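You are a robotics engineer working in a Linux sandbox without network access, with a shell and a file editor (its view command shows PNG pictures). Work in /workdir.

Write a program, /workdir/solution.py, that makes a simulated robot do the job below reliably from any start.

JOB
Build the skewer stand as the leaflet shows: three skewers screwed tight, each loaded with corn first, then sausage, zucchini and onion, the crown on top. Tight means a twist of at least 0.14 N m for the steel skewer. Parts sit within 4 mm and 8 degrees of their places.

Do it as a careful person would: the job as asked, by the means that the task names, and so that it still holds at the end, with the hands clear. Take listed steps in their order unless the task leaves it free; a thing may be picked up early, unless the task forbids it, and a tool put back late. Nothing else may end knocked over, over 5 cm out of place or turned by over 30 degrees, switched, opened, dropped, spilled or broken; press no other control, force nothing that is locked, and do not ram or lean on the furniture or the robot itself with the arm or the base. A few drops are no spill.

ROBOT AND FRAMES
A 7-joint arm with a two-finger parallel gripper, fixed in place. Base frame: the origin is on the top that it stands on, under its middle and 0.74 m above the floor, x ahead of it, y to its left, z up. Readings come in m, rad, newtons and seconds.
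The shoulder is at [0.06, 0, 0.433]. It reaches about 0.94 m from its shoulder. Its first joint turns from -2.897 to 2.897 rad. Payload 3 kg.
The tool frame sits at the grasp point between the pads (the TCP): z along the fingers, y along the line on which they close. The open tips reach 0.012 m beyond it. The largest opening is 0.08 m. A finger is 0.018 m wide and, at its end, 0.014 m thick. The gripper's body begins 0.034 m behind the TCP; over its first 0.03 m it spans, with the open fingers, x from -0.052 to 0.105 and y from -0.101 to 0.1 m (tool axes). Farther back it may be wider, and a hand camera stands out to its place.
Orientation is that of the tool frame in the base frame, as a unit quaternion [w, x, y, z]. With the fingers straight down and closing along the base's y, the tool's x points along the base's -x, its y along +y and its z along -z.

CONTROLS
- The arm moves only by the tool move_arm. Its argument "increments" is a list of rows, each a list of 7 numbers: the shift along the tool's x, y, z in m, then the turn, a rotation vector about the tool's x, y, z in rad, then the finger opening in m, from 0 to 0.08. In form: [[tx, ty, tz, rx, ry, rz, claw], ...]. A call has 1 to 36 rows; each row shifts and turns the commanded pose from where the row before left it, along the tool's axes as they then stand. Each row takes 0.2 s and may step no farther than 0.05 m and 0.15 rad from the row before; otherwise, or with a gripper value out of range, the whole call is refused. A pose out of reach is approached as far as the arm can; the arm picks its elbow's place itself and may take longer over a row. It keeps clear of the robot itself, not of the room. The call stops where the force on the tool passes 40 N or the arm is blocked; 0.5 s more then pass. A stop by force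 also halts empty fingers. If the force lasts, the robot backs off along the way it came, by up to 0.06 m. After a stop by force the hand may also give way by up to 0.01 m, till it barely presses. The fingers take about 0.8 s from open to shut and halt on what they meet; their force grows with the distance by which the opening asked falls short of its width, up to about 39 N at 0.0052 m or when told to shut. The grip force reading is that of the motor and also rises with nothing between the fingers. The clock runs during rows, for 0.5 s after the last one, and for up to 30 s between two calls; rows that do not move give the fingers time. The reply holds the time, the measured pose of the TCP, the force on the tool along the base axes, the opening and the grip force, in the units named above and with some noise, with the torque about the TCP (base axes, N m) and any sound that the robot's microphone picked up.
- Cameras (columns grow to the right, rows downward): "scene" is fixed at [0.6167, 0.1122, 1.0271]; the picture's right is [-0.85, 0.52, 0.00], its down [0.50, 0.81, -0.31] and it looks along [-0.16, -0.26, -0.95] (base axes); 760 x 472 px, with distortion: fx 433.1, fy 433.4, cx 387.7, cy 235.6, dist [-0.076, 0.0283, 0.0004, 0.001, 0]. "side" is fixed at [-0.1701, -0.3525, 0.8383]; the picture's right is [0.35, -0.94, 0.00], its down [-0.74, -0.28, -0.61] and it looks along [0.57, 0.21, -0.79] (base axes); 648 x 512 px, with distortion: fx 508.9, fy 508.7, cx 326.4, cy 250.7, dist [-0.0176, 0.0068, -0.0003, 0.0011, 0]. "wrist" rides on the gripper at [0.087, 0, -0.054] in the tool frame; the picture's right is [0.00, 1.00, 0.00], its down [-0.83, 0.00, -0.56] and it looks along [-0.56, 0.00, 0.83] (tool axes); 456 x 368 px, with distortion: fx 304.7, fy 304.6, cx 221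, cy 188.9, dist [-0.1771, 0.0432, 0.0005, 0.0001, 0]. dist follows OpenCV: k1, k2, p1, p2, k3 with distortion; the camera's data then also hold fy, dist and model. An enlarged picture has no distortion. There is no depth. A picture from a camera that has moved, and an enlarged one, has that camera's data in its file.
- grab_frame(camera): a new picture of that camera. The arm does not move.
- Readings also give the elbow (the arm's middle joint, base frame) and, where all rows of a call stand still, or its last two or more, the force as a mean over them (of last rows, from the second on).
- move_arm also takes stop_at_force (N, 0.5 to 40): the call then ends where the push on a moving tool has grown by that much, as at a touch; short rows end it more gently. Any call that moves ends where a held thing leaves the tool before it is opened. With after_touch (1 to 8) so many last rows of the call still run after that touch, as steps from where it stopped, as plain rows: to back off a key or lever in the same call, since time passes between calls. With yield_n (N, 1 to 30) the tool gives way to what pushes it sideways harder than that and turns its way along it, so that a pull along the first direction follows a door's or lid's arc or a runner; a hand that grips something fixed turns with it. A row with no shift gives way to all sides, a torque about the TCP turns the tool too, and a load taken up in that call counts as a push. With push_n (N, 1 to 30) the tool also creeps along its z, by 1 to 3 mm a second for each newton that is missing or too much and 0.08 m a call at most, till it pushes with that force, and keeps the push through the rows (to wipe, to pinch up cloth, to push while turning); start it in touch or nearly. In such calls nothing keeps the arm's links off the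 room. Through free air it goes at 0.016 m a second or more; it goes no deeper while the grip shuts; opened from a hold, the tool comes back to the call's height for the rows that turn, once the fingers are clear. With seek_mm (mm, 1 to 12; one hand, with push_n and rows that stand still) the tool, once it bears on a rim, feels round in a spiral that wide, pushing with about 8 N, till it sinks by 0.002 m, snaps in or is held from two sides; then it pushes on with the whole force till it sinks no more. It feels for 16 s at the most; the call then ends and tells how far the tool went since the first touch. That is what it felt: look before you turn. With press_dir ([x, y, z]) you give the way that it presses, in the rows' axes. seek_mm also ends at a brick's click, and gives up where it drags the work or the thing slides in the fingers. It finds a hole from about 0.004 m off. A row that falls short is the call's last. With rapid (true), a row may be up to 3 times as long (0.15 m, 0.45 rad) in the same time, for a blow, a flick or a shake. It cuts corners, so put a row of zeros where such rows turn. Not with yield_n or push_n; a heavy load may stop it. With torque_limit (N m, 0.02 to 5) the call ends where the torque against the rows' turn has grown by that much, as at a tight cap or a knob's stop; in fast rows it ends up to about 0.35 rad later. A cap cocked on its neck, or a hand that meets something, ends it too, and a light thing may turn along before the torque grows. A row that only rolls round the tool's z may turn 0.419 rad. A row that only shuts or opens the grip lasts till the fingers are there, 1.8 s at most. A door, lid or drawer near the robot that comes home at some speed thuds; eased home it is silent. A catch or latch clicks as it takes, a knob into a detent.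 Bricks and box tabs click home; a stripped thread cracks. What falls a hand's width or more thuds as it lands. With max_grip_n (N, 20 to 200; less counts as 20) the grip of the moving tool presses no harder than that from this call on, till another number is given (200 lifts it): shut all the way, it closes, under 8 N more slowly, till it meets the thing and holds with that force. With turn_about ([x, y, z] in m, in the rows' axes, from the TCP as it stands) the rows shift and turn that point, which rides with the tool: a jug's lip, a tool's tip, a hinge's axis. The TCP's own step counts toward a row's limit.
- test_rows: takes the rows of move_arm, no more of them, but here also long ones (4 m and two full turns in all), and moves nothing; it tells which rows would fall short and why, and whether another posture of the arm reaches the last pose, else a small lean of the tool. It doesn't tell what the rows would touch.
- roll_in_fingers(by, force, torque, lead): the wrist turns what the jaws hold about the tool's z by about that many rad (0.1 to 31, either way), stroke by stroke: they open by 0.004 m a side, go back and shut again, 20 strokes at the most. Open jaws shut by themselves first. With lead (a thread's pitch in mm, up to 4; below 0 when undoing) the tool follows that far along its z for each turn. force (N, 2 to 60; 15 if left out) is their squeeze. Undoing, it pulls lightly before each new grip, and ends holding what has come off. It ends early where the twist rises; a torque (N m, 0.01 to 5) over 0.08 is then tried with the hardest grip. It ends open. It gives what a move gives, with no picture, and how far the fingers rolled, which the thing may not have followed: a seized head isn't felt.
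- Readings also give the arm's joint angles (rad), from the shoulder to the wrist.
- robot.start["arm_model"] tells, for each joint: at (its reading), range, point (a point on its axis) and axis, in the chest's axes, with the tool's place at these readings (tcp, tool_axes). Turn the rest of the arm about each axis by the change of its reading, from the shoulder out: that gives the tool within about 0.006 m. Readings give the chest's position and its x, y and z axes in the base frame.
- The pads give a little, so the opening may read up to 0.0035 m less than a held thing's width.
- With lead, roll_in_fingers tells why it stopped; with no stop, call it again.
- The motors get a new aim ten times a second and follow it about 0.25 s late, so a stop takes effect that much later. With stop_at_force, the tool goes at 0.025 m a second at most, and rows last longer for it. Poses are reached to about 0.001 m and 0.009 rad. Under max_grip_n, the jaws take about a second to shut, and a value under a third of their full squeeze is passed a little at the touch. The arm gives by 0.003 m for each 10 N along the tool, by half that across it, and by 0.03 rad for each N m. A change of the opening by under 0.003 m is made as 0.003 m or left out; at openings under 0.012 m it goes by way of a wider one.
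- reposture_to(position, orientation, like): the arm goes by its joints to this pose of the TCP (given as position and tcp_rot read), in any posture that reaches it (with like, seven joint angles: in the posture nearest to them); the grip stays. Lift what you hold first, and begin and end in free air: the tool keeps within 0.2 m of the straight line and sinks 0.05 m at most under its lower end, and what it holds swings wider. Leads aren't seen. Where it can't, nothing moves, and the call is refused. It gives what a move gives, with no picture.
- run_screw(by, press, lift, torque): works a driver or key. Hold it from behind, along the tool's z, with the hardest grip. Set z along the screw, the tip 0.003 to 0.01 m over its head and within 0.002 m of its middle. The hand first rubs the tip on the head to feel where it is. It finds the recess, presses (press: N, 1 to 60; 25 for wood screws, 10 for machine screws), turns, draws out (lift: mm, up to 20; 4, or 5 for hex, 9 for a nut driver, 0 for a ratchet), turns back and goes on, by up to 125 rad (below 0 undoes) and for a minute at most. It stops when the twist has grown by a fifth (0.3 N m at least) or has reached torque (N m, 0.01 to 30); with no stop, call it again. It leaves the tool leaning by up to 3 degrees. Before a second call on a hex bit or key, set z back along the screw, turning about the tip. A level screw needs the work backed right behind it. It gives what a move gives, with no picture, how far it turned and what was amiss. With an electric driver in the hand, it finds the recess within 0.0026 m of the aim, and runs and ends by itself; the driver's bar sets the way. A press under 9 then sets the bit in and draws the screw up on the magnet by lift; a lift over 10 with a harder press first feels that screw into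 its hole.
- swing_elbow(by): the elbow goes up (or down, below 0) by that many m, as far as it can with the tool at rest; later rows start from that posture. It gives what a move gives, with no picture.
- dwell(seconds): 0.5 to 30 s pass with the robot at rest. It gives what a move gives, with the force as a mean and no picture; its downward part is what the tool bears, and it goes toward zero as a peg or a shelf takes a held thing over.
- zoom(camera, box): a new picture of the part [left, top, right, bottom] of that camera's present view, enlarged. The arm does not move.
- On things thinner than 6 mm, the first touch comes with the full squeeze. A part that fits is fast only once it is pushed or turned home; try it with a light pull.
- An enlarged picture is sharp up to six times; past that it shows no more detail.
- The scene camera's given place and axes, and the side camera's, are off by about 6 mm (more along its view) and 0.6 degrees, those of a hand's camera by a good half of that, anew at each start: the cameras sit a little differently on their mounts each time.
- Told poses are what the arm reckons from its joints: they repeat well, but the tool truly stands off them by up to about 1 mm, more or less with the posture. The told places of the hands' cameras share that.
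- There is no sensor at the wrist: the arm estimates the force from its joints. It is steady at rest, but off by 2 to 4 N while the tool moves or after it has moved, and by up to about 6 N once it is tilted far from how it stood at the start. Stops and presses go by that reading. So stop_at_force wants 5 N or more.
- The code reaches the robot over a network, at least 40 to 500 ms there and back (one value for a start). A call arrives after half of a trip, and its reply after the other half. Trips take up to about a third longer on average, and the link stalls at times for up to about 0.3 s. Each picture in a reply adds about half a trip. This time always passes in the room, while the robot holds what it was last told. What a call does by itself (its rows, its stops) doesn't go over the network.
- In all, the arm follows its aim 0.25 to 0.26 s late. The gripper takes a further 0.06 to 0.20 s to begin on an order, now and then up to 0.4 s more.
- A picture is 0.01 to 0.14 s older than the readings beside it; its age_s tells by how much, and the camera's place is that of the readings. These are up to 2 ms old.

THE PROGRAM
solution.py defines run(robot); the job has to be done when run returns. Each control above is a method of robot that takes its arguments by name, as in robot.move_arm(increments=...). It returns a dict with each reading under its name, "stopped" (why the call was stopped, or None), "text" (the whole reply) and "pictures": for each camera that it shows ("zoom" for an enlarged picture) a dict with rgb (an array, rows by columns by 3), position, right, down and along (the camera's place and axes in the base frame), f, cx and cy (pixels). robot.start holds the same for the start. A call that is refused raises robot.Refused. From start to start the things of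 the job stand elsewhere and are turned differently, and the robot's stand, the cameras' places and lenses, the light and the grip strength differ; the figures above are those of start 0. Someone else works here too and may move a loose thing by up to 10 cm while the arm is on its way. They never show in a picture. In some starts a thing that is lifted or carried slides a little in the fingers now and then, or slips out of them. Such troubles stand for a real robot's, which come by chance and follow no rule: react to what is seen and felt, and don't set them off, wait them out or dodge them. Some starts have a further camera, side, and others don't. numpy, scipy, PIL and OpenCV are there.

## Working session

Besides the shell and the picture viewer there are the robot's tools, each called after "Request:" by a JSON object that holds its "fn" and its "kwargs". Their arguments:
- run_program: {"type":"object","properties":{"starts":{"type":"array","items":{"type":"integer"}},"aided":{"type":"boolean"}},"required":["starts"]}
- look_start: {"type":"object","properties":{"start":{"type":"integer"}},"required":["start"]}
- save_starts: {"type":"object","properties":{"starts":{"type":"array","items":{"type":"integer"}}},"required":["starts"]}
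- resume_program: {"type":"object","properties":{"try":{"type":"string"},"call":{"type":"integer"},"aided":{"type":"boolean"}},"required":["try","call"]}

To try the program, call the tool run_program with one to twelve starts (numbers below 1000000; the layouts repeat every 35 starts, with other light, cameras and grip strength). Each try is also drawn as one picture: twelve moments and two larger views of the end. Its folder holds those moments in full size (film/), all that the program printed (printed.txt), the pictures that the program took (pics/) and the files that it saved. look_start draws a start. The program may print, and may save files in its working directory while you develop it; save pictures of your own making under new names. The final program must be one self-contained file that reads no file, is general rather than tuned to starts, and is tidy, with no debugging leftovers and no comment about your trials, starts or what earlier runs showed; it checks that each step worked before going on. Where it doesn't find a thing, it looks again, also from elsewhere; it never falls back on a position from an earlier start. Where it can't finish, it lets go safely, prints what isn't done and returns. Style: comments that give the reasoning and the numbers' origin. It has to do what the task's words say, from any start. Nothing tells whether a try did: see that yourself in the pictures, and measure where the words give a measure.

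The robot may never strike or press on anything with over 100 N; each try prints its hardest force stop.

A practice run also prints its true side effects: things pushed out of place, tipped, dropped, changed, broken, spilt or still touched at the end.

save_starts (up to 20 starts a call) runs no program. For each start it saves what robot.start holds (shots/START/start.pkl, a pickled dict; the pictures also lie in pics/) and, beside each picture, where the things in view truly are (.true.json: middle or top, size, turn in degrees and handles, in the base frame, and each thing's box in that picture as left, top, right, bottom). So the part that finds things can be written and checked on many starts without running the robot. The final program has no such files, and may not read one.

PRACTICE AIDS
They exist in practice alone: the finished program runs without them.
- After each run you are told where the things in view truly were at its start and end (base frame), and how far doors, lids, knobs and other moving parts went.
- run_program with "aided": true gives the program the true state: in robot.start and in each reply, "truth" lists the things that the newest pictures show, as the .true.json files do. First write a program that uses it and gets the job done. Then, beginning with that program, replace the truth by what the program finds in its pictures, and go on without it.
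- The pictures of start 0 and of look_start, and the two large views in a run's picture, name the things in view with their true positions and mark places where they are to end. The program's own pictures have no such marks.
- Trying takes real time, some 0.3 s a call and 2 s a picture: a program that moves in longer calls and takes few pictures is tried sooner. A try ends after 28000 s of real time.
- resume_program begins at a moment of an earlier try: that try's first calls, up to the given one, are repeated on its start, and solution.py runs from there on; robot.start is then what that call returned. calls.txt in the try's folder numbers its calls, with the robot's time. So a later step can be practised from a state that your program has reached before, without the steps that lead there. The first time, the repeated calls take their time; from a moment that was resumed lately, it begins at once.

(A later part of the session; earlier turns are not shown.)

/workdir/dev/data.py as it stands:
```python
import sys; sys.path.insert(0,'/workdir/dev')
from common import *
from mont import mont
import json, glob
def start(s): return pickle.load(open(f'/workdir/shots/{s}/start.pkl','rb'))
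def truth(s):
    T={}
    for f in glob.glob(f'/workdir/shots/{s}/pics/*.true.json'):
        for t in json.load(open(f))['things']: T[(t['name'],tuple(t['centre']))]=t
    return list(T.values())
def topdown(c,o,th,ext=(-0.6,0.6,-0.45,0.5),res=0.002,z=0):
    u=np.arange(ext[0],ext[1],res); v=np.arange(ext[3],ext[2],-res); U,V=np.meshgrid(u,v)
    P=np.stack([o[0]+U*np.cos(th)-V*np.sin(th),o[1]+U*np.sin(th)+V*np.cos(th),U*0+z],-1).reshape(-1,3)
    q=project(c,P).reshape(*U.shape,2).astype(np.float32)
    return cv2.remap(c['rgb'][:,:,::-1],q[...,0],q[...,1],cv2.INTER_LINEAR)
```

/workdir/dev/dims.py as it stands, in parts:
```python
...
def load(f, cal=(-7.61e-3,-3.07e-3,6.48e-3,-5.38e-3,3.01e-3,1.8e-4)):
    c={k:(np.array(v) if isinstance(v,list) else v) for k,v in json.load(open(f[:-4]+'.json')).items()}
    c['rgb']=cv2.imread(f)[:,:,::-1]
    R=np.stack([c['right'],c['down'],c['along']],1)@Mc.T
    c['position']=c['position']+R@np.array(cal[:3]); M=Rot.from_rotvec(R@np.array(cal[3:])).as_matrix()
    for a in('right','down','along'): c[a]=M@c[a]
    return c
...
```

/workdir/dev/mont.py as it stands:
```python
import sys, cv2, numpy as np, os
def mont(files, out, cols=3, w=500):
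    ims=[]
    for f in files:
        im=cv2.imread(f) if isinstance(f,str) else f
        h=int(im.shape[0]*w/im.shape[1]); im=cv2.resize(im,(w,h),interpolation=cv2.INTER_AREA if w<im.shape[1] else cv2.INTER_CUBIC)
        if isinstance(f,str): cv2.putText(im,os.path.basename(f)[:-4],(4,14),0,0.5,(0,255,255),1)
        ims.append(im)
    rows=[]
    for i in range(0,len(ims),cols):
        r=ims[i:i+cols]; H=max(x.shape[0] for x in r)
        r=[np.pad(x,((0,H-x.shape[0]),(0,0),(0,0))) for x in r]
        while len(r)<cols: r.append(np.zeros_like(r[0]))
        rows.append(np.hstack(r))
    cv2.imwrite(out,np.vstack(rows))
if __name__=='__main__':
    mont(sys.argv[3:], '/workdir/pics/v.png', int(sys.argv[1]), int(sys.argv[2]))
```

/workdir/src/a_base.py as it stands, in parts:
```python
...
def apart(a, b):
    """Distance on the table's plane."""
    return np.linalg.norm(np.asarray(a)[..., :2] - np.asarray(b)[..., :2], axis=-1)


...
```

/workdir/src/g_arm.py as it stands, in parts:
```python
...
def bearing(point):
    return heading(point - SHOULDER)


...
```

```bash
cd /workdir && cat src/c_room.py src/d_fit.py
```

```text
# ---------------------------------------------------------------------------- the room

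def plan_of(views, cell):
    """A plan of the table's plane: each cell has the tones of the view most nearly above."""
    points = plan_grid((0.3, 0.0), 0.95, cell, 0.0)
    nearest = np.full(points.shape[:2], np.inf)
    layers = np.zeros((3, *nearest.shape), np.float32)
    for view in views:
        tones = view.tones(points)
        distance = np.where(tones.seen, apart(points, view.eye), np.inf)
        layers = np.where(distance < nearest, tones[:3], layers)
        nearest = np.minimum(nearest, distance)
    return points, Tones(*layers, np.isfinite(nearest))


def wood_colour(views):
    """Warmth and pinkness of the table: of all bright colours near the robot, the commonest."""
    points, plan = plan_of(views, 0.01)
    near = plan.seen & (apart(points, (0, 0)) < 0.6)
    near &= plan.bright > np.percentile(plan.bright[near], 80) - 0.7
    near &= plan.warm > np.percentile(plan.warm[near], 35)
    return views[0].camera.wood + [np.median(plan.warm[near]), np.median(plan.pink[near])]


# The table stands in a corner. Its own axes start there: x along the side wall, y along the
# back wall. The leaflet, an A3 card, leans towards the back wall.
TABLE_DEPTH = 0.795
LEAFLET_FROM, LEAFLET_TO, LEAFLET_FOOT = 0.232, 0.662, 0.19
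LEAFLET_LEAN, LEAFLET_TOP = np.radians(30), 0.265
WORK_WIDTH = 0.92  # beyond it stand the jars and the leaflet of another job
BORDERS = [  # where the wood ends at something pale, with the wood on the left
    ((0.05, 0, 0), (TABLE_DEPTH - 0.02, 0, 0)),
    ((LEAFLET_FOOT, LEAFLET_TO, 0), (LEAFLET_FOOT, LEAFLET_FROM, 0)),
    ((-0.005, 0.95, 0), (-0.005, 0.02, 0)),
]


def find_corner(views):
    """The pose of the table's corner, from a search of all places and headings."""
    cell = 0.01
    points, plan = plan_of(views, cell)
    wood = np.where(plan.seen, ramp(plan.warm, -0.4, -0.15) - 0.5, 0).astype(np.float32)
    wood[plan.warm > 0.55] = 0  # floor and cupboards are browner still and tell nothing
    best_score, best = -np.inf, None
    for angle in np.radians(np.arange(0, 360, 2)):
        pattern = np.zeros((201, 201), np.float32)
        for (start, end), step in product(BORDERS, (-4, -3, -2, -1, 1, 2, 3, 4)):
            inward = level(heading(np.subtract(end, start)) + TURN / 4)
            strip = place(pose(turn=angle * UP), line(start, end, cell) + step * cell * inward)
            column, row, _ = np.round(strip / cell).astype(int).T + 100
            pattern[row, column] = np.sign(step)
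        score = cv2.filter2D(wood, -1, pattern, borderType=cv2.BORDER_CONSTANT)
        if score.max() > best_score:
            best_score, best = score.max(), pose(points.reshape(-1, 3)[score.argmax()], angle * UP)
    return best


def corner_shape(eye):
    """The foot of the side wall and of the leaflet: the two that the hand comes close to."""
    return np.vstack([straight_edge(start, end, COOLER, 0.006) for start, end in BORDERS[:2]])


# ---------------------------------------------------------------------------- fitting outlines

# A shape is a function of the eye's place (in the shape's axes) that lists the edges in sight.
# Walking along an edge, its inside is on the left. The contrast says how brightness, warmth
# and pinkness change from the inside out; ANY takes whatever change there is.
ANY, BRIGHTER, DARKER, WARMER, COOLER = (0, 0, 0), (1, 0, 0), (-1, 0, 0), (0, 1, 0), (0, -1, 0)
TONE_AXES = np.array([[1 / 3, 1 / 3, 1 / 3], [1, 0, -1], [1, -2, 1]])
CLEAR_EDGE = 0.12  # change over two pixels; grain alone stays under half of it
Fit = namedtuple("Fit", "pose support count")


def edge(points, along, contrast):
    return np.hstack([points, np.broadcast_to(along, np.shape(points)),
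                      np.broadcast_to(contrast, np.shape(points))])


def straight_edge(start, end, contrast, step=0.002):
    return edge(line(start, end, step), np.subtract(end, start), contrast)


def round_edge(radius, height, contrast, centre=(0, 0, 0), count=48, keep=None):
    """A level circle; keep picks its points by their outward directions and places."""
    outward, points = circle(1, 0, count), circle(radius, height, count, centre)
    edges = edge(points, np.cross(UP, outward), contrast)
    return edges if keep is None else edges[keep(outward, points)]


def facing(eye, low, high):
    """Picks the points of a circle by the cosine between their outward direction and the eye."""
    def keep(outward, points):
        sight = (eye - points) / np.linalg.norm(eye - points, axis=1, keepdims=True)
        cosine = (outward * sight).sum(1)
        return (cosine >= low) & (cosine <= high)
    return keep


class Probe:
    """Strength of the picture's edges across each point of a shape, as a view shows it."""

    def __init__(self, view, shape, frame, reach):
        edges = shape(place(inverse(frame), view.eye))
        body, along, contrast = edges[:, :3], edges[:, 3:6], edges[:, 6:]
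        pixels = view.pixels(place(frame, body))
        tangent = view.pixels(place(frame, body + 1e-4 * along)) - pixels
        tangent /= np.linalg.norm(tangent, axis=1, keepdims=True) + 1e-12
        normal = tangent[:, ::-1] * [-1, 1]
        depth = np.linalg.norm(place(frame, body) - view.eye, axis=1)
        self.scale = np.median(depth) / view.focal[0]  # m for each pixel
        self.half = int(np.clip(reach / self.scale, 3, 45))
        across = np.arange(-self.half - 1, self.half + 2)[None, :, None] * normal[:, None]
        strips = [view.read(pixels[:, None] + across + side * tangent[:, None]) for side in (-1.5, 0, 1.5)]
        rgb, seen = np.mean([strip[0] for strip in strips], 0), strips[1][1]
        slope = (rgb[:, 2:] - rgb[:, :-2]) / (rgb.mean(1, keepdims=True) + 8) @ TONE_AXES.T
        strength = np.where(contrast.any(1)[:, None], (slope * contrast[:, None]).sum(2),
                            np.linalg.norm(slope * [1, 0.7, 0.5], axis=2))
        strength *= seen[:, 2:] & seen[:, :-2]
        use = seen[:, self.half - 1:self.half + 4].all(1)
        self.strength = strength[use]
        # How far each point moves across its edge, in pixels, as the shape's pose (six
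        # numbers) and the camera's seat (six more) change.
        nudges = [pose(step[:3], step[3:]) for step in np.eye(6) * 1e-5]
        moved = [view.pixels(place(frame @ nudge, body)) for nudge in nudges]
        moved += [view.pixels(place(frame, body), view.camera.error @ nudge) for nudge in nudges]
        self.gain = ((np.array(moved) - pixels) * normal).sum(2).T[use] / 1e-5

    def score(self, changes, blur):
        """For each trial change, how much edge there is within blur (m) of the moved points."""
        width = max(blur / self.scale, 0.5)
        near = cv2.dilate(self.strength.clip(0, 2.5 * CLEAR_EDGE), np.ones((1, 1 + 2 * int(width / 2))))
        near = cv2.GaussianBlur(near, (2 * int(width) + 3, 1), width / 2 + 0.3)
        near[:, [0, -1]] = 0
        index = np.round(changes @ self.gain.T).astype(int).clip(-self.half, self.half) + self.half
        return near[np.arange(len(near)), index].sum(1)

    def peaks(self):
        """Where the best edge lies for each point (m, outward), and whether it is a clear one."""
        strength, rows = self.strength, np.arange(len(self.strength))
        offset = np.arange(-self.half, self.half + 1)
        index = (strength * np.exp(-0.5 * (offset / self.half) ** 2))[:, 1:-1].argmax(1) + 1
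        before, peak, after = (strength[rows, index + k] for k in (-1, 0, 1))
        fine = 0.5 * (after - before) / np.maximum(2 * peak - before - after, 1e-6)
        clear = (peak > CLEAR_EDGE / 2) & (peak >= before) & (peak >= after)
        return (offset[index] + fine.clip(-0.5, 0.5)) * self.scale, clear * ramp(peak, 0, CLEAR_EDGE)


def fit(shape, guess, views, doubt, reach, seat_doubt=np.zeros(6), slack=0.0004):
    """Move a shape from its guessed pose till its edges lie on those in the views.

    doubt holds the spreads of the guess (shifts, then turns, in the shape's axes; 0 holds
    one fast) and reach how far its edges may be off. With seat_doubt the camera's seat is
    corrected too. slack is how far a real edge may lie from the ideal one.
    """
    camera, seat = views[0].camera, views[0].camera.error
    spread, change = np.r_[doubt, seat_doubt], np.zeros(12)

    def probes(within):
        camera.error = seat @ pose(change[6:9], change[9:])
        frame = guess @ pose(change[:3], change[3:6])
        found = (Probe(view, shape, frame, within) for view in views)
        return frame, [probe for probe in found if len(probe.gain) >= 8]

    # Textures hold many false edges, so random trials of the whole outline come first,
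    # ever closer round the best so far.
    random = np.random.default_rng(0)
    for share in (1, 0.5, 0.25):
        seen = probes(reach * share)[1]
        trials = random.normal(size=(1500, 12)) * spread * share
        trials[0] = 0
        score = sum((probe.score(trials, reach * share / 5) for probe in seen), np.zeros(len(trials)))
        change += trials[score.argmax()]
    # Then least squares. Errors along an outline are not independent: a view counts as a
    # dozen points, however many were read.
    for share in (4, 3, 2, 1.5, 1, 1):
        normal, right = np.eye(12), -change / np.maximum(spread, 1e-12)
        for probe in probes(max(2 * slack * share, 0.0))[1]:
            offset, clear = probe.peaks()
            limit = max(slack, probe.scale / 2)
            weight = clear / (1 + (offset / (limit * share)) ** 2) ** 2 * 12 / len(offset) / limit ** 2
            gain = probe.gain * probe.scale * spread
            normal, right = normal + gain.T * weight @ gain, right + gain.T * weight @ offset
        change += np.linalg.solve(normal, right) * spread
    frame, seen = probes(2 * slack)
    hits = [(clear > 0.5) & (abs(offset) < max(2 * slack, 1.2 * probe.scale))
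            for probe in seen for offset, clear in [probe.peaks()]]
    hits = np.concatenate(hits + [np.zeros(0)])
    return Fit(frame, hits.mean() if len(hits) else 0.0, len(hits))
```

```bash
cd /workdir && cat src/e_spot.py src/f_world.py
```

```text
# ---------------------------------------------------------------------------- the parts

# Every part's own axes start at the middle of its underside, with z up.
PAN_RADIUS, PAN_HEIGHT = 0.085, 0.018
STUD_CIRCLE, STUD_TOP = 0.042, 0.025
FOOT_RADIUS, FOOT_HEIGHT = 0.0135, 0.018
ROD_RADIUS, SKEWER_LENGTH = 0.003, 0.156
HOLE_RADIUS = 0.0042
BOARD_HEIGHT = 0.009

# cut and skin: warmth and pinkness of the cut face and of the side.
Food = namedtuple("Food", "radius height cut skin")
FOODS = {  # in the leaflet's order
    "corn": Food(0.023, 0.028, (0.5, -0.62), (0.7, -0.8)),
    "sausage": Food(0.016, 0.026, (-0.08, 0.38), (0.5, 0.5)),
    "zucchini": Food(0.0215, 0.022, (-0.36, -0.17), (-0.2, -0.7)),
    "onion": Food(0.023, 0.024, (-0.56, 0.3), (-0.4, 1.0)),
}
Sighting = namedtuple("Sighting", "score pose")
CELL = 0.0015


def ring_mean(layer, inner, outer, cell=CELL):
    """For each cell of a plan, the layer's mean over a ring round it."""
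    distance = apart(plan_grid((0, 0), np.ceil(outer / cell) * cell, cell, 0), (0, 0))
    kernel = ramp(distance, outer + cell / 2, outer - cell / 2)
    kernel *= ramp(distance, inner - cell / 2, inner + cell / 2) if inner else 1
    return cv2.filter2D(layer.astype(np.float32), -1, kernel / kernel.sum(), borderType=cv2.BORDER_CONSTANT)


def summits(score, points, least, spacing, cell=CELL):
    """The places where a score peaks above least, best first."""
    size = 2 * int(spacing / cell) + 1
    score = score.astype(np.float32)
    tops = (score >= cv2.dilate(score, np.ones((size, size)))) & (score > least)
    return sorted(zip(score[tops], points[tops]), key=lambda top: -top[0])


def likeness(tones, colour, warm_spread, pink_spread):
    return tones.seen * np.exp(-0.5 * (((tones.warm - colour[0]) / warm_spread) ** 2
                                       + ((tones.pink - colour[1]) / pink_spread) ** 2))


def steel(tones):
    """Bare steel mirrors the ceiling: it is far cooler than wood, and not dark."""
    return tones.seen * ramp(tones.warm, -0.25, -0.45)


def spot_food(view, kind, centre, half):
    """Slices lying flat: a disc of the cut face's colour with a dark hole, which lids lack."""
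    food = FOODS[kind]
    inner = 0.014 if kind == "corn" else 0.006  # corn has a pale core

    def face(tones):
        return likeness(tones, food.cut, *((0.5, 0.35) if kind == "corn" else (0.25, 0.15)))

    points = plan_grid(centre, half, CELL, food.height + BOARD_HEIGHT / 2)
    tones = view.tones(points)
    hole = ring_mean(tones.bright, 0.006, 0.009) - ring_mean(tones.bright, 0, 0.003)
    score = ring_mean(face(tones), inner, food.radius - 0.004) * hole.clip(0, 1)
    found = []
    for _, point in summits(score, points, 0.08, 0.012):
        # Edges and print pass that test on average; a slice passes it on all eight sides.
        rim = view.tones(circle(0.0075, 0, 32, point))
        ring = view.tones(circle((inner + food.radius - 0.004) / 2, 0, 32, point))
        depth = rim.bright.reshape(8, -1).mean(1).min() - view.tones(circle(0.002, 0, 8, point)).bright.mean()
        sides = np.sort(face(ring).reshape(8, -1).mean(1))
        value = rim.seen.all() * ramp(depth, 0.03, 0.25) * (sides.mean() + sides[1]) / 2
        found.append(Sighting(value, pose(point - (food.height + BOARD_HEIGHT / 2) * UP)))
    return found


def spot_skewers(view, centre, half):
    """Standing skewers: the foot's top is a small cool disc with warmer things all round."""
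    points = plan_grid(centre, half, CELL, FOOT_HEIGHT)
    tones = view.tones(points)
    step = ring_mean(tones.warm, 0.016, 0.021) - ring_mean(tones.warm, 0.005, 0.012)
    score = ring_mean(steel(tones), 0.005, 0.012) * ramp(step, 0.1, 0.7)
    score *= ramp(ring_mean(steel(tones), 0.017, 0.022), 0.5, 0.15)
    score *= ramp(ring_mean(tones.pink, 0.005, 0.012), 0.4, 0.25) * (ring_mean(tones.seen, 0, 0.018) > 0.9)
    return [Sighting(value, pose(point - FOOT_HEIGHT * UP))
            for value, point in summits(score, points, 0.2, 0.015)]


def spot_crown(view, centre, half):
    """A red knob with three steel arms round it."""
    points = plan_grid(centre, half, CELL, 0.03)
    tones = view.tones(points)
    red = tones.seen * ramp(tones.pink, 0.25, 0.6)
    found = []
    for _, point in summits(ring_mean(red, 0, 0.007) - ring_mean(red, 0.016, 0.022), points, 0.3, 0.015):
        angles = np.radians(np.arange(0, 360, 3))
        spokes = level(angles)[:, None] * np.linspace(0.018, 0.036, 8)[:, None] + [*point[:2], 0.004]
        around = view.tones(spokes)
        arms = (steel(around) + 0.4 * ~around.seen).mean(1).reshape(3, -1).mean(0)
        contrast = arms - np.roll(arms, len(arms) // 2)
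        contrast = contrast + np.roll(contrast, 1) + np.roll(contrast, -1)
        if contrast.max() / 3 > 0.2:
            found.append(Sighting(contrast.max() / 3, pose([*point[:2], 0], angles[contrast.argmax()] * UP)))
    return found


def spot_pan(view, centre, half):
    """A large dark, colourless disc; x points along its handle."""
    cell = 0.003
    points = plan_grid(centre, half, cell, PAN_HEIGHT)
    tones = view.tones(points)
    if not tones.seen.any():
        return []
    usual = np.percentile(tones.bright[tones.seen], 75)

    def iron(tones):
        return steel(tones) * ramp(tones.bright, usual - 0.3, usual - 0.6)

    score = ring_mean(iron(tones), 0.068, 0.082, cell) - ring_mean(iron(tones), 0.089, 0.103, cell)
    found = []
    for value, point in summits(score, points, 0.45, 0.05, cell):
        angles = np.radians(np.arange(0, 360, 2))
        tab = np.array(list(product(np.linspace(0.09, 0.104, 4), np.linspace(-0.018, 0.018, 9), [-0.003])))
        handle = iron(view.tones(np.array([place(pose(point, a * UP), tab) for a in angles]))).mean(1)
        found.append(Sighting(value * handle.max(), pose(point - PAN_HEIGHT * UP, angles[handle.argmax()] * UP)))
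    return found


def spot(view, kind, centre, half, least=0.3):
    """Parts of a kind that the view shows in a square round a place, best first."""
    special = {"pan": spot_pan, "skewer": spot_skewers, "crown": spot_crown}
    found = special[kind](view, centre, half) if kind in special else spot_food(view, kind, centre, half)
    return sorted((one for one in found if one.score >= least), key=lambda one: -one.score)


# ---------------------------------------------------------------------------- clearance

SHOULDER = np.array([0.06, 0.0, 0.433])  # from the robot's description
PLATE = np.array([[-0.19, -0.13, 0.06], [0.157, 0.217, 0.102]])  # the robot's foot plate


def box(low, high, frame=np.eye(4)):
    return frame @ pose(np.add(low, high) / 2), np.subtract(high, low) / 2


def box_corners(frame, half):
    return place(frame, half * np.array(list(product((-1, 1), repeat=3))))


def hand_boxes(opening):
    """The hand and wrist as boxes in tool axes."""
    boxes = [
        box((-0.022, -0.102, -0.10), (0.022, 0.102, -0.035)),  # body
        box((-0.053, -0.015, -0.083), (-0.02, 0.015, -0.045)),  # cable socket
        box((0.02, -0.005, -0.098), (0.085, 0.005, -0.071)),  # camera stalk
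        box((-0.013,) * 3, (0.013,) * 3, pose((0.094, 0, -0.068), (0, -0.597, 0))),  # camera
        box((-0.046, -0.09, -0.16), (0.046, 0.09, -0.10)),  # last link
        box((-0.052, -0.052, -0.27), (0.052, 0.052, -0.16)),  # its motor
    ]
    for side in (pose(), pose(turn=np.pi * UP)):
        boxes.append(box((-0.01, opening / 2, -0.012), (0.01, opening / 2 + 0.015, 0.012), side))
        boxes.append(box((-0.011, opening / 2, -0.037), (0.011, opening / 2 + 0.027, -0.012), side))
    return boxes


def part_boxes(kind, frame):
    if kind == "skewer":
        sizes = [(FOOT_RADIUS, FOOT_HEIGHT), (ROD_RADIUS, SKEWER_LENGTH)]
    elif kind == "crown":
        return [box((-0.01, -0.01, 0), (STUD_CIRCLE + 0.011, 0.01, 0.008), frame @ pose(turn=k * TURN / 3 * UP))
                for k in range(3)]
    else:
        sizes = [(0.9 * FOODS[kind].radius, FOODS[kind].height)]
    return [box((-radius, -radius, 0), (radius, radius, height), frame) for radius, height in sizes]


def part_points(kind, frame):
    """Points on a part's surface, close enough together that no finger fits between."""
    if kind == "pan":
        handle = line((0.108, -0.02, PAN_HEIGHT), (0.108, 0.02, PAN_HEIGHT), 0.01)
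        points = [circle(PAN_RADIUS, PAN_HEIGHT, 48), handle, circle(STUD_CIRCLE, STUD_TOP, 6)[1::2]]
    elif kind == "skewer":
        points = [circle(FOOT_RADIUS, FOOT_HEIGHT, 8)]
        points += [line(foot, foot + (SKEWER_LENGTH - 0.002) * UP, 0.012) for foot in circle(ROD_RADIUS, 0.002, 3)]
    elif kind == "crown":
        points = [circle(0.011, 0.006, 6, ring) for ring in circle(STUD_CIRCLE, 0, 3)] + [circle(0.01, 0.034, 6)]
    else:
        food = FOODS[kind]
        points = [circle(food.radius, height, 14) for height in (0, food.height / 2, food.height)]
        points.append(circle(food.radius / 2, food.height, 6))
    return place(frame, np.vstack(points))


def wrist_centres(tools):
    """Where the arm's wrist joint is for these tool poses, with the elbow up.

    It lies 0.207 behind the TCP and 0.088 aside, towards the elbow (the arm's model).
    """
    axis = tools[:, :3, 2]
    behind = tools[:, :3, 3] - 0.207 * axis
    aside = SHOULDER * [1, 1, 0] + behind[:, 2:] * UP - behind
    aside -= (aside * axis).sum(1, keepdims=True) * axis
    return behind + 0.088 * aside / (np.linalg.norm(aside, axis=1, keepdims=True) + 1e-9)


class Room:
    """What stands fast: solids, each the inside of a few planes, and points on their edges."""

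    def __init__(self, corner):
        self.corner = corner
        x, y, z = np.eye(3)
        front = np.array([np.cos(LEAFLET_LEAN), 0, np.sin(LEAFLET_LEAN)])
        slope = [(front, LEAFLET_FOOT * front[0]), (z, LEAFLET_TOP)]
        self.leaflet = self.solid(corner, slope + [(-y, -LEAFLET_FROM), (y, LEAFLET_TO)])
        self.plate = self.solid(pose(), [*zip(-np.eye(3), -PLATE[0]), *zip(np.eye(3), PLATE[1])])
        self.solids = [
            self.solid(corner, [(y, 0.0)]),  # side wall
            self.solid(corner, [(x, 0.03)]),  # back wall with its window frame
            self.leaflet,
            self.solid(corner, slope + [(-y, -WORK_WIDTH)]),  # the other leaflet
            self.solid(corner, [(-y, -WORK_WIDTH), (z, 0.13), (x, 0.52)]),  # the jars
            self.plate,
            self.solid(pose(SHOULDER), [(side, 0.08) for side in circle(1, 0, 8)] + [(-z, 0.34), (z, 0.1)]),
        ]
        top = np.array([-LEAFLET_TOP * np.tan(LEAFLET_LEAN), 0, LEAFLET_TOP])
        feet = [np.array([LEAFLET_FOOT, side, 0]) for side in (LEAFLET_FROM, LEAFLET_TO)]
        rim = box_corners(*box(*PLATE))[[1, 3, 7, 5, 1]]
        self.points = np.vstack([place(corner, line(foot, foot + top, 0.01)) for foot in feet]
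                                + [line(a, b, 0.012) for a, b in zip(rim, rim[1:])])

    @staticmethod
    def solid(frame, planes):
        normals = np.array([normal for normal, _ in planes]) @ frame[:3, :3].T
        return normals, np.array([offset for _, offset in planes]) + normals @ frame[:3, 3]

    @staticmethod
    def outside(solid, points):
        return (points @ solid[0].T - solid[1]).max(-1)

    def distance(self, points):
        return np.min([self.outside(solid, points) for solid in self.solids], 0)

    def in_line(self, eye, point):
        """Whether neither the leaflet nor the plate lies between an eye and a point."""
        sight = line(eye, point, 0.005)
        return min(self.outside(solid, sight).min() for solid in (self.leaflet, self.plate)) > 0

    def on_table(self, point, margin=0.0):
        x, y, _ = place(inverse(self.corner), point)
        return margin < x < TABLE_DEPTH - margin and margin < y < WORK_WIDTH - margin

    def clearance(self, tools, boxes, points):
        """For each tool pose, the least gap between its boxes and the room or these points."""
        tools = np.asarray(tools)
        corners = np.vstack([box_corners(*one) for one in boxes])
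        spots = corners @ tools[:, :3, :3].transpose(0, 2, 1) + tools[:, None, :3, 3]
        gap = self.distance(spots).min(1)
        points = np.vstack([points, self.points])
        points = points[(apart(points[:, None], tools[:, :3, 3]) < 0.25).any(1)]
        local = (points - tools[:, None, :3, 3]) @ tools[:, :3, :3]
        for frame, half in boxes if len(points) else ():
            beyond = abs(place(inverse(frame), local)) - half
            distance = np.linalg.norm(beyond.clip(0), axis=2) + beyond.max(2).clip(max=0)
            gap = np.minimum(gap, distance.min(1))
        return gap
```

```bash
cd /workdir && cat src/g_arm.py dev/lib.py dev/t5.py; ls runs
```

```text
# ---------------------------------------------------------------------------- the arm

FINGERS_DOWN = pose(turn=np.diag([-1.0, 1.0, -1.0]))
# Twist is the hand's heading less that of the arm; at 0 the camera is on the robot's side.
# The last joint allows -119 to 209 degrees; the rest is kept for a swung elbow or leaning hand.
TWIST_LOW, TWIST_HIGH = np.radians(-85), np.radians(175)
TOUCH = 6.0  # N; the force reading wanders by up to 4 N in motion


def bearing(point):
    return heading(point - SHOULDER)


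def hand_pose(position, twist, pitch=0.0):
    """Fingers down; with a pitch above 0 the hand leans away from its camera."""
    position = np.asarray(position, float)
    return pose(position, (bearing(position) + twist) * UP) @ FINGERS_DOWN @ pose(turn=(0, pitch, 0))


def polar(tool):
    """A tool pose as bearing, radius, height, twist and lean (two numbers)."""
    position, turn = tool[:3, 3], (tool @ FINGERS_DOWN)[:3, :3]
    _, _, z, w = Rotation.from_matrix(turn).as_quat()
    yaw, middle = 2 * np.arctan2(z, w), (TWIST_LOW + TWIST_HIGH) / 2
    lean = rotation_vector(pose(turn=-yaw * UP)[:3, :3] @ turn)
    twist = wrap(yaw - bearing(position) - middle) + middle
    return np.array([bearing(position), apart(position, SHOULDER), position[2], twist, *lean[:2]])


def from_polar(numbers):
    angle, radius, height, twist, *lean = numbers
    position = SHOULDER * [1, 1, 0] + radius * level(angle) + height * UP
    return pose(position, (angle + twist) * UP) @ pose(turn=(*lean, 0)) @ FINGERS_DOWN


def arc(start, end):
    """Poses from one to another, round the shoulder and within the last joint's range."""
    a, b = polar(start), polar(end)
    change = b - a
    length = np.linalg.norm([change[0] * max(a[1], b[1]), change[1], change[2]])
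    angle = abs(change[0] + change[3]) + np.linalg.norm(change[4:])
    count = int(np.ceil(max(length / 0.035, angle / 0.13, 1e-9)))
    return [from_polar(a + change * k / count) for k in range(1, count + 1)]


def straight(start, end, step=0.03):
    shift, turn = end[:3, 3] - start[:3, 3], rotation_vector(end @ inverse(start))
    count = int(np.ceil(max(np.linalg.norm(shift) / step, np.linalg.norm(turn) / 0.12, 1e-9)))
    return [pose(start[:3, 3] + shift * k / count, pose(turn=turn * k / count)[:3, :3] @ start[:3, :3])
            for k in range(1, count + 1)]


class Arm:
    """Moves are worked out from the measured pose, so that errors do not add up."""

    def __init__(self, robot):
        self.robot, self.reading = robot, robot.start
        self.opening = min(robot.start["opening"], 0.08)

    @property
    def tool(self):
        w, x, y, z = self.reading["tcp_rot"]
        return pose(self.reading["position"], Rotation.from_quat([x, y, z, w]).as_matrix())

    def rows(self, poses):
        steps = [inverse(a) @ b for a, b in zip([self.tool] + poses, poses)]
        return [[*map(float, step[:3, 3]), *map(float, rotation_vector(step)), float(self.opening)]
                for step in steps]

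    def send(self, rows, **options):
        """Run rows; returns whether they ran to their end."""
        for first in range(0, len(rows), 36):
            self.reading = self.robot.move_arm(increments=rows[first:first + 36], **options)
            if self.reading["stopped"]:
                return False
        return True

    def still(self, count):
        return [[0.0] * 6 + [float(self.opening)]] * count

    def follow(self, poses, rest=0, **options):
        return self.send(self.rows(poses) + self.still(rest), **options)

    def go(self, goal, rest=0, step=0.03, **options):
        return self.follow(straight(self.tool, goal, step), rest, **options)

    def settle(self, goal):
        """Friction leaves the arm about 1 mm off its aim: move on by what is left."""
        for _ in range(4):
            left = inverse(self.tool) @ goal
            if np.linalg.norm(left[:3, 3]) < 0.0004 and np.linalg.norm(rotation_vector(left)) < 0.005:
                break
            self.go(goal, rest=1)

    def grip(self, opening, **options):
        self.opening = opening
        self.send(self.still(2), **options)

    def reaches(self, poses):
        """Ask the robot whether it can follow these poses."""
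        picks = np.unique(np.linspace(0, len(poses) - 1, 36).astype(int))
        reply = self.robot.test_rows(increments=self.rows([poses[k] for k in picks]))
        return "every row is in reach" in reply["text"]

    def swing_to(self, goal):
        """Go by the joints into the posture with the elbow straight above the forearm.

        On long sweeps by rows the elbow drifts aside, towards the post of the robot's stand.
        """
        x, y, z, w = map(float, Rotation.from_matrix(goal[:3, :3]).as_quat())
        angle, _, _, twist, _, _ = map(float, polar(goal))
        self.reading = self.robot.reposture_to(
            position=[float(value) for value in goal[:3, 3]], orientation=[w, x, y, z],
            like=[angle, -0.4, 0.0, 2.3, 0.0, 1.5, -twist])
        self.send(self.still(1))
import sys, glob, pickle, json
sys.path.insert(0,'/workdir/dev')
exec(''.join(open(f).read() for f in sorted(glob.glob('/workdir/src/[a-y]_*.py'))))
from mont import mont
from data import truth
np.set_printoptions(precision=4,suppress=True,linewidth=200)
def surveys(only=None):
    out={}
    for f in sorted(glob.glob('/workdir/runs/01[34]_start*/log.pkl')):
        s=int(f.split('start')[1].split('/')[0])
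        if only and s not in only: continue
        log,st=pickle.load(open(f,'rb')); cam=Camera(st)
        out[s]=[View(c,cam,0.08) for l,c,t in log]
    return out
def bgr(v,s=1,gam=0.8):
    return cv2.resize((255*(v.rgb[:,:,::-1]/255.)**gam).astype(np.uint8),None,fx=s,fy=s,interpolation=cv2.INTER_CUBIC)
def dots(im,q,s=1,col=(0,0,255),r=0):
    for p in q: cv2.circle(im,tuple(np.round((p+0.5)*s-0.5).astype(int)),r,col,-1)
def show(L,cols,w): mont(L,'/workdir/pics/v.png',cols,w)
from lib import *
S=surveys()
NAMES={'corn':'corn wheel','sausage':'sausage slice','zucchini':'zucchini slice','onion':'onion slice','skewer':'steel skewer','crown':'skewer crown','pan':'skewer pan'}
R={k:([],[]) for k in NAMES}
for s,V in S.items():
    cam=V[0].camera; cam.wood=wood_colour(V); C=fit(corner_shape,find_corner(V),V,(0.01,0.01,0,0,0,0.025),0.03,slack=0.002).pose; room=Room(C); T=truth(s)
    for k,n in NAMES.items():
        F=[f for v in V for f in spot(v,k,place(C,(0.4,0.45,0)),0.55,0.1) if room.on_table(f.pose[:3,3]) and room.in_line(v.eye,f.pose[:3,3]+0.025*UP)]
        tt=[np.array(t['centre']) for t in T if t['name']==n]
        for x in tt: R[k][0].append((round(float(max([f.score for f in F if apart(f.pose[:3,3],x)<0.02]+[0])),2),s))
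        bad=sorted([f for f in F if min(apart(f.pose[:3,3],x) for x in tt)>0.02],key=lambda f:-f.score)
        if k=='skewer': bad=[f for f in bad if apart(f.pose[:3,3],bad[0].pose[:3,3])>0.02]
        if bad: R[k][1].append((round(float(bad[0].score),2),s,*[round(float(x),2) for x in place(inverse(C),bad[0].pose[:3,3])[:2]]))
for k,(a,b) in R.items(): print(k,'worst true',sorted(a)[:7],'\n    best false',sorted(b)[::-1][:4])
003_start1
004_start1
005_start1
006_start1
007_start1
008_start1
009_start2
010_start2
011_start1
012_start1
013_start0
013_start24
013_start5
013_start8
014_start1
014_start10
014_start14
014_start16
014_start17
014_start19
014_start2
014_start25
014_start3
014_start34
014_start4
014_start7
```

View /workdir/start0/pics/000_scene.png

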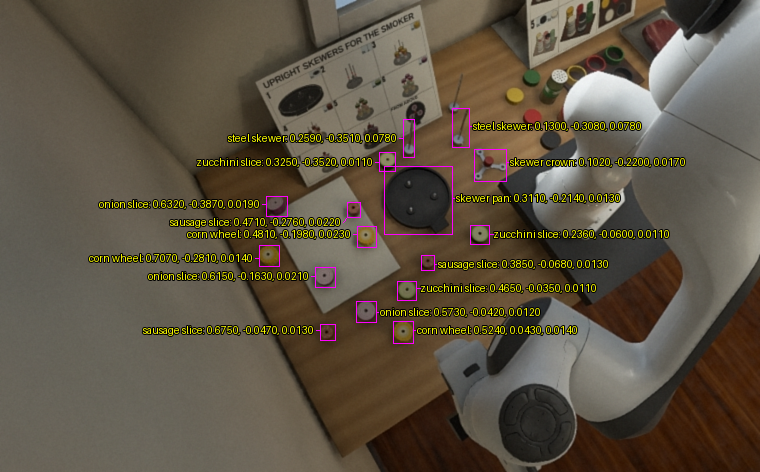

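```bash
cd /workdir && cat dev/common.py dev/e11.py dev/e6.py dev/data.py dev/mont.py; ls runs/012_start1 runs/012_start1/pics runs/003_start1/pics runs/004_start1/pics; ls runs/014_start10 runs/014_start4
```

```text
import numpy as np, cv2, pickle
from scipy.spatial.transform import Rotation as Rot

def quat_R(q):
    return Rot.from_quat([q[1], q[2], q[3], q[0]]).as_matrix()

def down(yaw=0.0, pitch=0.0):
    R0 = np.diag([-1.0, 1.0, -1.0])
    return Rot.from_euler('z', yaw).as_matrix() @ R0 @ Rot.from_euler('y', pitch).as_matrix()

class Arm:
    def __init__(s, robot):
        s.r = robot; s.last = robot.start; s.claw = min(0.08, robot.start['opening'])
    @property
    def p(s): return np.array(s.last['position'])
    @property
    def R(s): return quat_R(s.last['tcp_rot'])
    def rows(s, poses, step=0.045, turn=0.14):
        p, R = s.p, s.R; out = []
        for (q, Q, claw) in poses:
            q = np.array(q, float)
            rv = Rot.from_matrix(R.T @ Q).as_rotvec()
            n = int(max(1, np.ceil(np.linalg.norm(q - p) / step), np.ceil(np.linalg.norm(rv) / turn)))
            d = (q - p) / n; dR = Rot.from_rotvec(rv / n).as_matrix()
            for i in range(n):
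                out.append([*map(float, R.T @ d), *map(float, rv / n), float(claw)])
                R = R @ dR
            p, R = q, Q
        return out
    def go(s, q, Q=None, claw=None, still=0, step=0.045, turn=0.14, **kw):
        if claw is not None: s.claw = claw
        rows = s.rows([(q, s.R if Q is None else Q, s.claw)], step, turn) + [[0,0,0,0,0,0,s.claw]]*still
        while rows:
            s.last = s.r.move_arm(increments=rows[:36], **kw); rows = rows[36:]
            if s.last['stopped']: break
        return s.last
    def show(s, tag=''):
        l = s.last
        print(tag, 't', l['time'], 'p', l['position'], 'q', l['tcp_rot'], 'F', l['wrist_force'], 'T', l['wrist_torque'], 'o', l['opening'], 'g', l['grip_force'], 'stop', l['stopped'])

def project(c, P):
    d = np.atleast_2d(P) - c['position']
    x = d @ c['right'] / (d @ c['along']); y = d @ c['down'] / (d @ c['along'])
    if 'dist' in c:
        k1, k2, p1, p2, k3 = c['dist']; r2 = x*x + y*y; g = 1 + r2*(k1 + r2*(k2 + r2*k3))
        x, y = x*g + 2*p1*x*y + p2*(r2 + 2*x*x), y*g + p1*(r2 + 2*y*y) + 2*p2*x*y
    return np.stack([c['f']*x + c['cx'], c.get('fy', c['f'])*y + c['cy']], -1)

def wrist_cam(a):
    c = dict(a.r.start['pictures']['wrist'])
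    R0 = quat_R(a.r.start['tcp_rot']); p0 = np.array(a.r.start['position'])
    M = a.R @ R0.T
    c['position'] = a.p + M @ (c['position'] - p0)
    for k in ('right', 'down', 'along'): c[k] = M @ c[k]
    return c

def zoom_at(a, P, size):
    c = wrist_cam(a); u, v = project(c, P)[0]
    w = c['f'] * size / np.linalg.norm(np.array(P) - c['position']) / 2; h = w * 368 / 456
    u = np.clip(u, w, 456 - w); v = np.clip(v, h, 368 - h)
    return a.r.zoom(camera='wrist', box=[int(u-w), int(v-h), int(u+w), int(v+h)])['pictures']['zoom']

def tr(a, name, near):
    c = [t for t in a.last['truth'] if t['name'] == name]
    if not c: return None
    t = min(c, key=lambda t: np.linalg.norm(np.array(t['centre'][:2]) - near[:2]))
    return t['centre'], t['yaw'], t['tilt']

def slanted(yaw, a=0.62, b=0.14):
    u = np.array([a, b, -1.0]); u /= np.linalg.norm(u)
    y = np.array([0, 1.0, 0]) - u * u[1]; y /= np.linalg.norm(y)
    z = -u; x = np.cross(y, z)
    return down(yaw) @ np.stack([x, y, z], 1).T
def run(robot):
    a = Arm(robot)
    def quat(R):
        x, y, z, w = Rot.from_matrix(R).as_quat(); return [float(v) for v in (w, x, y, z)]
    d = a.p[:2] - [0.06, 0]; az = np.arctan2(d[1], d[0])
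    a.go([0.06 + 0.36*np.cos(az), 0.36*np.sin(az), 0.42])
    azs = np.radians([-90, -60, -30, 0, 30, 60, 90])
    if az > 0: azs = azs[::-1]
    log = []; out = []
    for i, z in enumerate(azs):
        p = [float(0.06 + 0.35*np.cos(z)), float(0.35*np.sin(z)), 0.48]
        a.last = robot.reposture_to(position=p, orientation=quat(down(z, 0.33)), like=[float(z), -0.4, 0, 2.3, 0, 1.5, 0])
        out.append((a.last['time'], round(a.last['joint angles'][2], 2), round(float(np.linalg.norm(a.p - p))*1000, 1)))
        g = robot.grab_frame(camera='wrist')
        log.append(({q: a.last[q] for q in ('position', 'tcp_rot', 'joint angles')}, g['pictures']['wrist'], g.get('truth')))
    print(out)
    pickle.dump((log, {k: v for k, v in robot.start.items()}), open('log.pkl', 'wb'))
def tr(a, name, near):
    c = [t for t in a.last['truth'] if t['name'] == name]
    if not c: return None
    t = min(c, key=lambda t: np.linalg.norm(np.array(t['centre'][:2]) - near[:2]))
    return t['centre'][2], t['yaw'], t['tilt']
def run(robot):
    a = Arm(robot); a.claw = 0.0
    st = np.array([0.1768, -0.3532])
    def mv(rows, **kw):
        a.last = robot.move_arm(increments=rows, **kw); return a.last
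    for grip, claw in (('held', 0.0), ('free', 0.016)):
        for lim in ((0.10, 0.12, 0.14, 0.16, 0.18, 0.20, 0.23) if claw == 0 else (0.03, 0.05, 0.07, 0.09)):
            hits = []
            for i in range(10):
                mv([[0,0,0,0,0,0,claw]])
                hits.append(int(bool(mv([[0,0,0,0,0,0.03,claw]]*3, torque_limit=lim)['stopped'])))
            print(grip, lim, hits, tr(a, 'steel skewer', st))
            mv([[0,0,0,0,0,0,0.016]]*2)
            a.claw = 0.016
            a.go([*st, 0.149], down(np.radians(30)))
            mv([[0,0,0,0,0,0.05,claw]]*2)
    for tq in (0.10, 0.14, 0.2):
        a.last = robot.roll_in_fingers(by=2.0, force=60, torque=tq, lead=1.0)
        print(tq, a.last['stopped'], a.last['text'].split('\n')[12:], tr(a, 'steel skewer', st))
import sys; sys.path.insert(0,'/workdir/dev')
from common import *
from mont import mont
import json, glob
def start(s): return pickle.load(open(f'/workdir/shots/{s}/start.pkl','rb'))
def truth(s):
    T={}
    for f in glob.glob(f'/workdir/shots/{s}/pics/*.true.json'):
        for t in json.load(open(f))['things']: T[(t['name'],tuple(t['centre']))]=t
    return list(T.values())
def topdown(c,o,th,ext=(-0.6,0.6,-0.45,0.5),res=0.002,z=0):
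    u=np.arange(ext[0],ext[1],res); v=np.arange(ext[3],ext[2],-res); U,V=np.meshgrid(u,v)
    P=np.stack([o[0]+U*np.cos(th)-V*np.sin(th),o[1]+U*np.sin(th)+V*np.cos(th),U*0+z],-1).reshape(-1,3)
    q=project(c,P).reshape(*U.shape,2).astype(np.float32)
    return cv2.remap(c['rgb'][:,:,::-1],q[...,0],q[...,1],cv2.INTER_LINEAR)
import sys, cv2, numpy as np, os
def mont(files, out, cols=3, w=500):
    ims=[]
    for f in files:
        im=cv2.imread(f) if isinstance(f,str) else f
        h=int(im.shape[0]*w/im.shape[1]); im=cv2.resize(im,(w,h),interpolation=cv2.INTER_AREA if w<im.shape[1] else cv2.INTER_CUBIC)
        if isinstance(f,str): cv2.putText(im,os.path.basename(f)[:-4],(4,14),0,0.5,(0,255,255),1)
        ims.append(im)
    rows=[]
    for i in range(0,len(ims),cols):
        r=ims[i:i+cols]; H=max(x.shape[0] for x in r)
        r=[np.pad(x,((0,H-x.shape[0]),(0,0),(0,0))) for x in r]
        while len(r)<cols: r.append(np.zeros_like(r[0]))
        rows.append(np.hstack(r))
    cv2.imwrite(out,np.vstack(rows))
if __name__=='__main__':
    mont(sys.argv[3:], '/workdir/pics/v.png', int(sys.argv[1]), int(sys.argv[2]))
runs/003_start1/pics:
000_scene.json
000_scene.png
000_side.json
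000_side.png
000_wrist.json
000_wrist.png
001_zoom.json
001_zoom.png
002_zoom.json
002_zoom.png
003_zoom.json
003_zoom.png
004_zoom.json
004_zoom.png
005_zoom.json
005_zoom.png
006_zoom.json
006_zoom.png
007_zoom.json
007_zoom.png
009_wrist.json
009_wrist.png
012_wrist.json
012_wrist.png
013_zoom.json
013_zoom.png
015_wrist.json
015_wrist.png
016_zoom.json
016_zoom.png

runs/004_start1/pics:
000_scene.json
000_scene.png
000_side.json
000_side.png
000_wrist.json
000_wrist.png
001_zoom.json
001_zoom.png
005_zoom.json
005_zoom.png
007_zoom.json
007_zoom.png
010_zoom.json
010_zoom.png
012_zoom.json
012_zoom.png
015_zoom.json
015_zoom.png
017_zoom.json
017_zoom.png
022_wrist.json
022_wrist.png
023_zoom.json
023_zoom.png
024_zoom.json
024_zoom.png
027_zoom.json
027_zoom.png
029_wrist.json
029_wrist.png
030_zoom.json
030_zoom.png
031_zoom.json
031_zoom.png
034_zoom.json
034_zoom.png
038_zoom.json
038_zoom.png
040_zoom.json
040_zoom.png
042_zoom.json
042_zoom.png
045_zoom.json
045_zoom.png

runs/012_start1:
calls.txt
film
film.png
pics
printed.txt
solution.py

runs/012_start1/pics:
111_wrist.json
111_wrist.png
119_wrist.json
119_wrist.png
124_wrist.json
124_wrist.png
126_wrist.json
126_wrist.png
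128_wrist.json
128_wrist.png
133_wrist.json
133_wrist.png
138_wrist.json
138_wrist.png
140_wrist.json
140_wrist.png
142_wrist.json
142_wrist.png
147_wrist.json
147_wrist.png
151_wrist.json
151_wrist.png
154_wrist.json
154_wrist.png
156_wrist.json
156_wrist.png
160_wrist.json
160_wrist.png
165_wrist.json
165_wrist.png
167_wrist.json
167_wrist.png
170_wrist.json
170_wrist.png
runs/014_start10:
film
film.png
pics
printed.txt
solution.py

runs/014_start4:
film
film.png
pics
printed.txt
solution.py
```

```bash
cd /workdir && cat > dev/t6.py <<'E'
from lib import *
for s in range(35):
    T=truth(s); o=[]
    for n in ('skewer pan','steel skewer','skewer crown'):
        o.append([(round(float(apart(t['centre'],SHOULDER)),3),int(np.degrees(bearing(np.array(t['centre']))))) for t in T if t['name']==n])
    f=[float(apart(t['centre'],SHOULDER)) for t in T if 'slice' in t['name'] or 'wheel' in t['name']]
    print(s,*o,round(min(f),2),round(max(f),2))
import pickle
st=pickle.load(open('shots/0/start.pkl','rb')); print(st['arm_model'])
E
python3 dev/t6.py
```

```text
0 [(0.33, -40)] [(0.403, -60), (0.316, -77)] [(0.224, -79)] 0.19 0.71
1 [(0.392, -66)] [(0.425, -88), (0.42, -97)] [(0.319, -102)] 0.28 0.72
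2 [(0.363, 7)] [(0.369, -18), (0.343, -32)] [(0.279, -16)] 0.23 0.77
3 [(0.383, -54)] [(0.419, -82), (0.466, -88)] [(0.235, -86)] 0.28 0.79
4 [(0.321, -30)] [(0.366, -56), (0.308, -64)] [(0.225, -59)] 0.27 0.75
5 [(0.284, 22)] [(0.346, -2), (0.227, -10)] [(0.418, -42)] 0.45 0.79
6 [(0.381, -64)] [(0.419, -89), (0.42, -96)] [(0.336, -102)] 0.25 0.76
7 [(0.4, -50)] [(0.41, -74), (0.423, -84)] [(0.302, -78)] 0.35 0.8
8 [(0.402, 55)] [(0.405, 26), (0.299, 10)] [(0.2, 32)] 0.39 0.82
9 [(0.407, -50)] [(0.433, -74), (0.407, -82)] [(0.288, -73)] 0.45 0.8
10 [(0.397, -44)] [(0.424, -70), (0.364, -78)] [(0.186, -73)] 0.34 0.79
11 [(0.434, -43)] [(0.387, -61), (0.45, -66)] [(0.274, -70)] 0.32 0.79
12 [(0.413, -49)] [(0.392, -69), (0.369, -82)] [(0.225, -30)] 0.34 0.84
13 [(0.383, -54)] [(0.434, -82), (0.443, -90)] [(0.246, -76)] 0.31 0.82
14 [(0.46, 57)] [(0.403, 33), (0.327, 29)] [(0.209, 48)] 0.37 0.83
15 [(0.304, -18)] [(0.407, -35), (0.407, -54)] [(0.267, -68)] 0.22 0.74
16 [(0.426, 48)] [(0.404, 25), (0.289, 9)] [(0.204, 30)] 0.4 0.83
17 [(0.413, 0)] [(0.414, -23), (0.369, -34)] [(0.284, -23)] 0.28 0.81
18 [(0.377, -53)] [(0.458, -78), (0.404, -87)] [(0.299, -78)] 0.3 0.76
19 [(0.423, 6)] [(0.375, -14), (0.32, -24)] [(0.166, 10)] 0.37 0.77
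20 [(0.361, -56)] [(0.372, -81), (0.38, -89)] [(0.23, -88)] 0.24 0.75
21 [(0.411, -51)] [(0.499, -67), (0.439, -73)] [(0.309, -80)] 0.26 0.83
22 [(0.379, 1)] [(0.435, -22), (0.38, -35)] [(0.256, -20)] 0.31 0.77
23 [(0.392, -57)] [(0.381, -81), (0.368, -89)] [(0.213, -79)] 0.22 0.79
24 [(0.306, -44)] [(0.364, -72), (0.269, -67)] [(0.168, -75)] 0.25 0.7
25 [(0.375, 54)] [(0.483, 34), (0.377, 15)] [(0.288, 25)] 0.37 0.84
26 [(0.414, -39)] [(0.366, -57), (0.414, -62)] [(0.265, -55)] 0.35 0.83
27 [(0.421, -4)] [(0.407, -26), (0.411, -34)] [(0.288, -37)] 0.23 0.78
28 [(0.356, -61)] [(0.447, -85), (0.394, -91)] [(0.233, -96)] 0.29 0.74
29 [(0.374, -54)] [(0.391, -81), (0.452, -84)] [(0.231, -85)] 0.27 0.79
30 [(0.444, -55)] [(0.344, -76), (0.418, -82)] [(0.237, -26)] 0.48 0.82
31 [(0.413, -49)] [(0.448, -70), (0.447, -79)] [(0.207, -68)] 0.27 0.84
32 [(0.377, -55)] [(0.465, -80), (0.405, -90)] [(0.222, -91)] 0.32 0.77
33 [(0.356, 15)] [(0.345, -14), (0.315, -22)] [(0.208, -2)] 0.3 0.78
34 [(0.3, 21)] [(0.333, -15), (0.298, -26)] [(0.183, -9)] 0.4 0.77
{'at': [0.43668, 0.01117, 0.00471, 2.33979, 0.0, 0.79081, 0.44104], 'range': [[-2.86234, 2.86234], [-1.72788, 1.72788], [-2.86234, 2.86234], [0.10472, 3.03687], [-2.86234, 2.86234], [-0.57596, 3.12414], [-3.64774, 2.07694]], 'point': [[0.06, 0.0, 0.0], [0.06, 0.0, 0.0], [0.0632, 0.0015, 0.316], [0.1378, 0.0367, 0.3151], [0.437, 0.1782, 0.1036], [0.437, 0.1782, 0.1036], [0.5166, 0.2158, -0.0034]], 'axis': [[0.0, 0.0, 1.0], [-0.423, 0.9062, 0.0], [0.0101, 0.0047, 0.9999], [-0.4273, 0.9041, 0.0001], [0.6426, 0.3038, -0.7034], [-0.4273, 0.9041, 0.0], [-0.0001, -0.0001, -1.0]], 'slides': [False, False, False, False, False, False, False], 'tcp': [0.5165, 0.2158, -0.1034], 'tool_axes': [[-1.0, -0.0005, 0.0001], [-0.0005, 1.0, -0.0001], [-0.0001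, -0.0001, -1.0]]}
```

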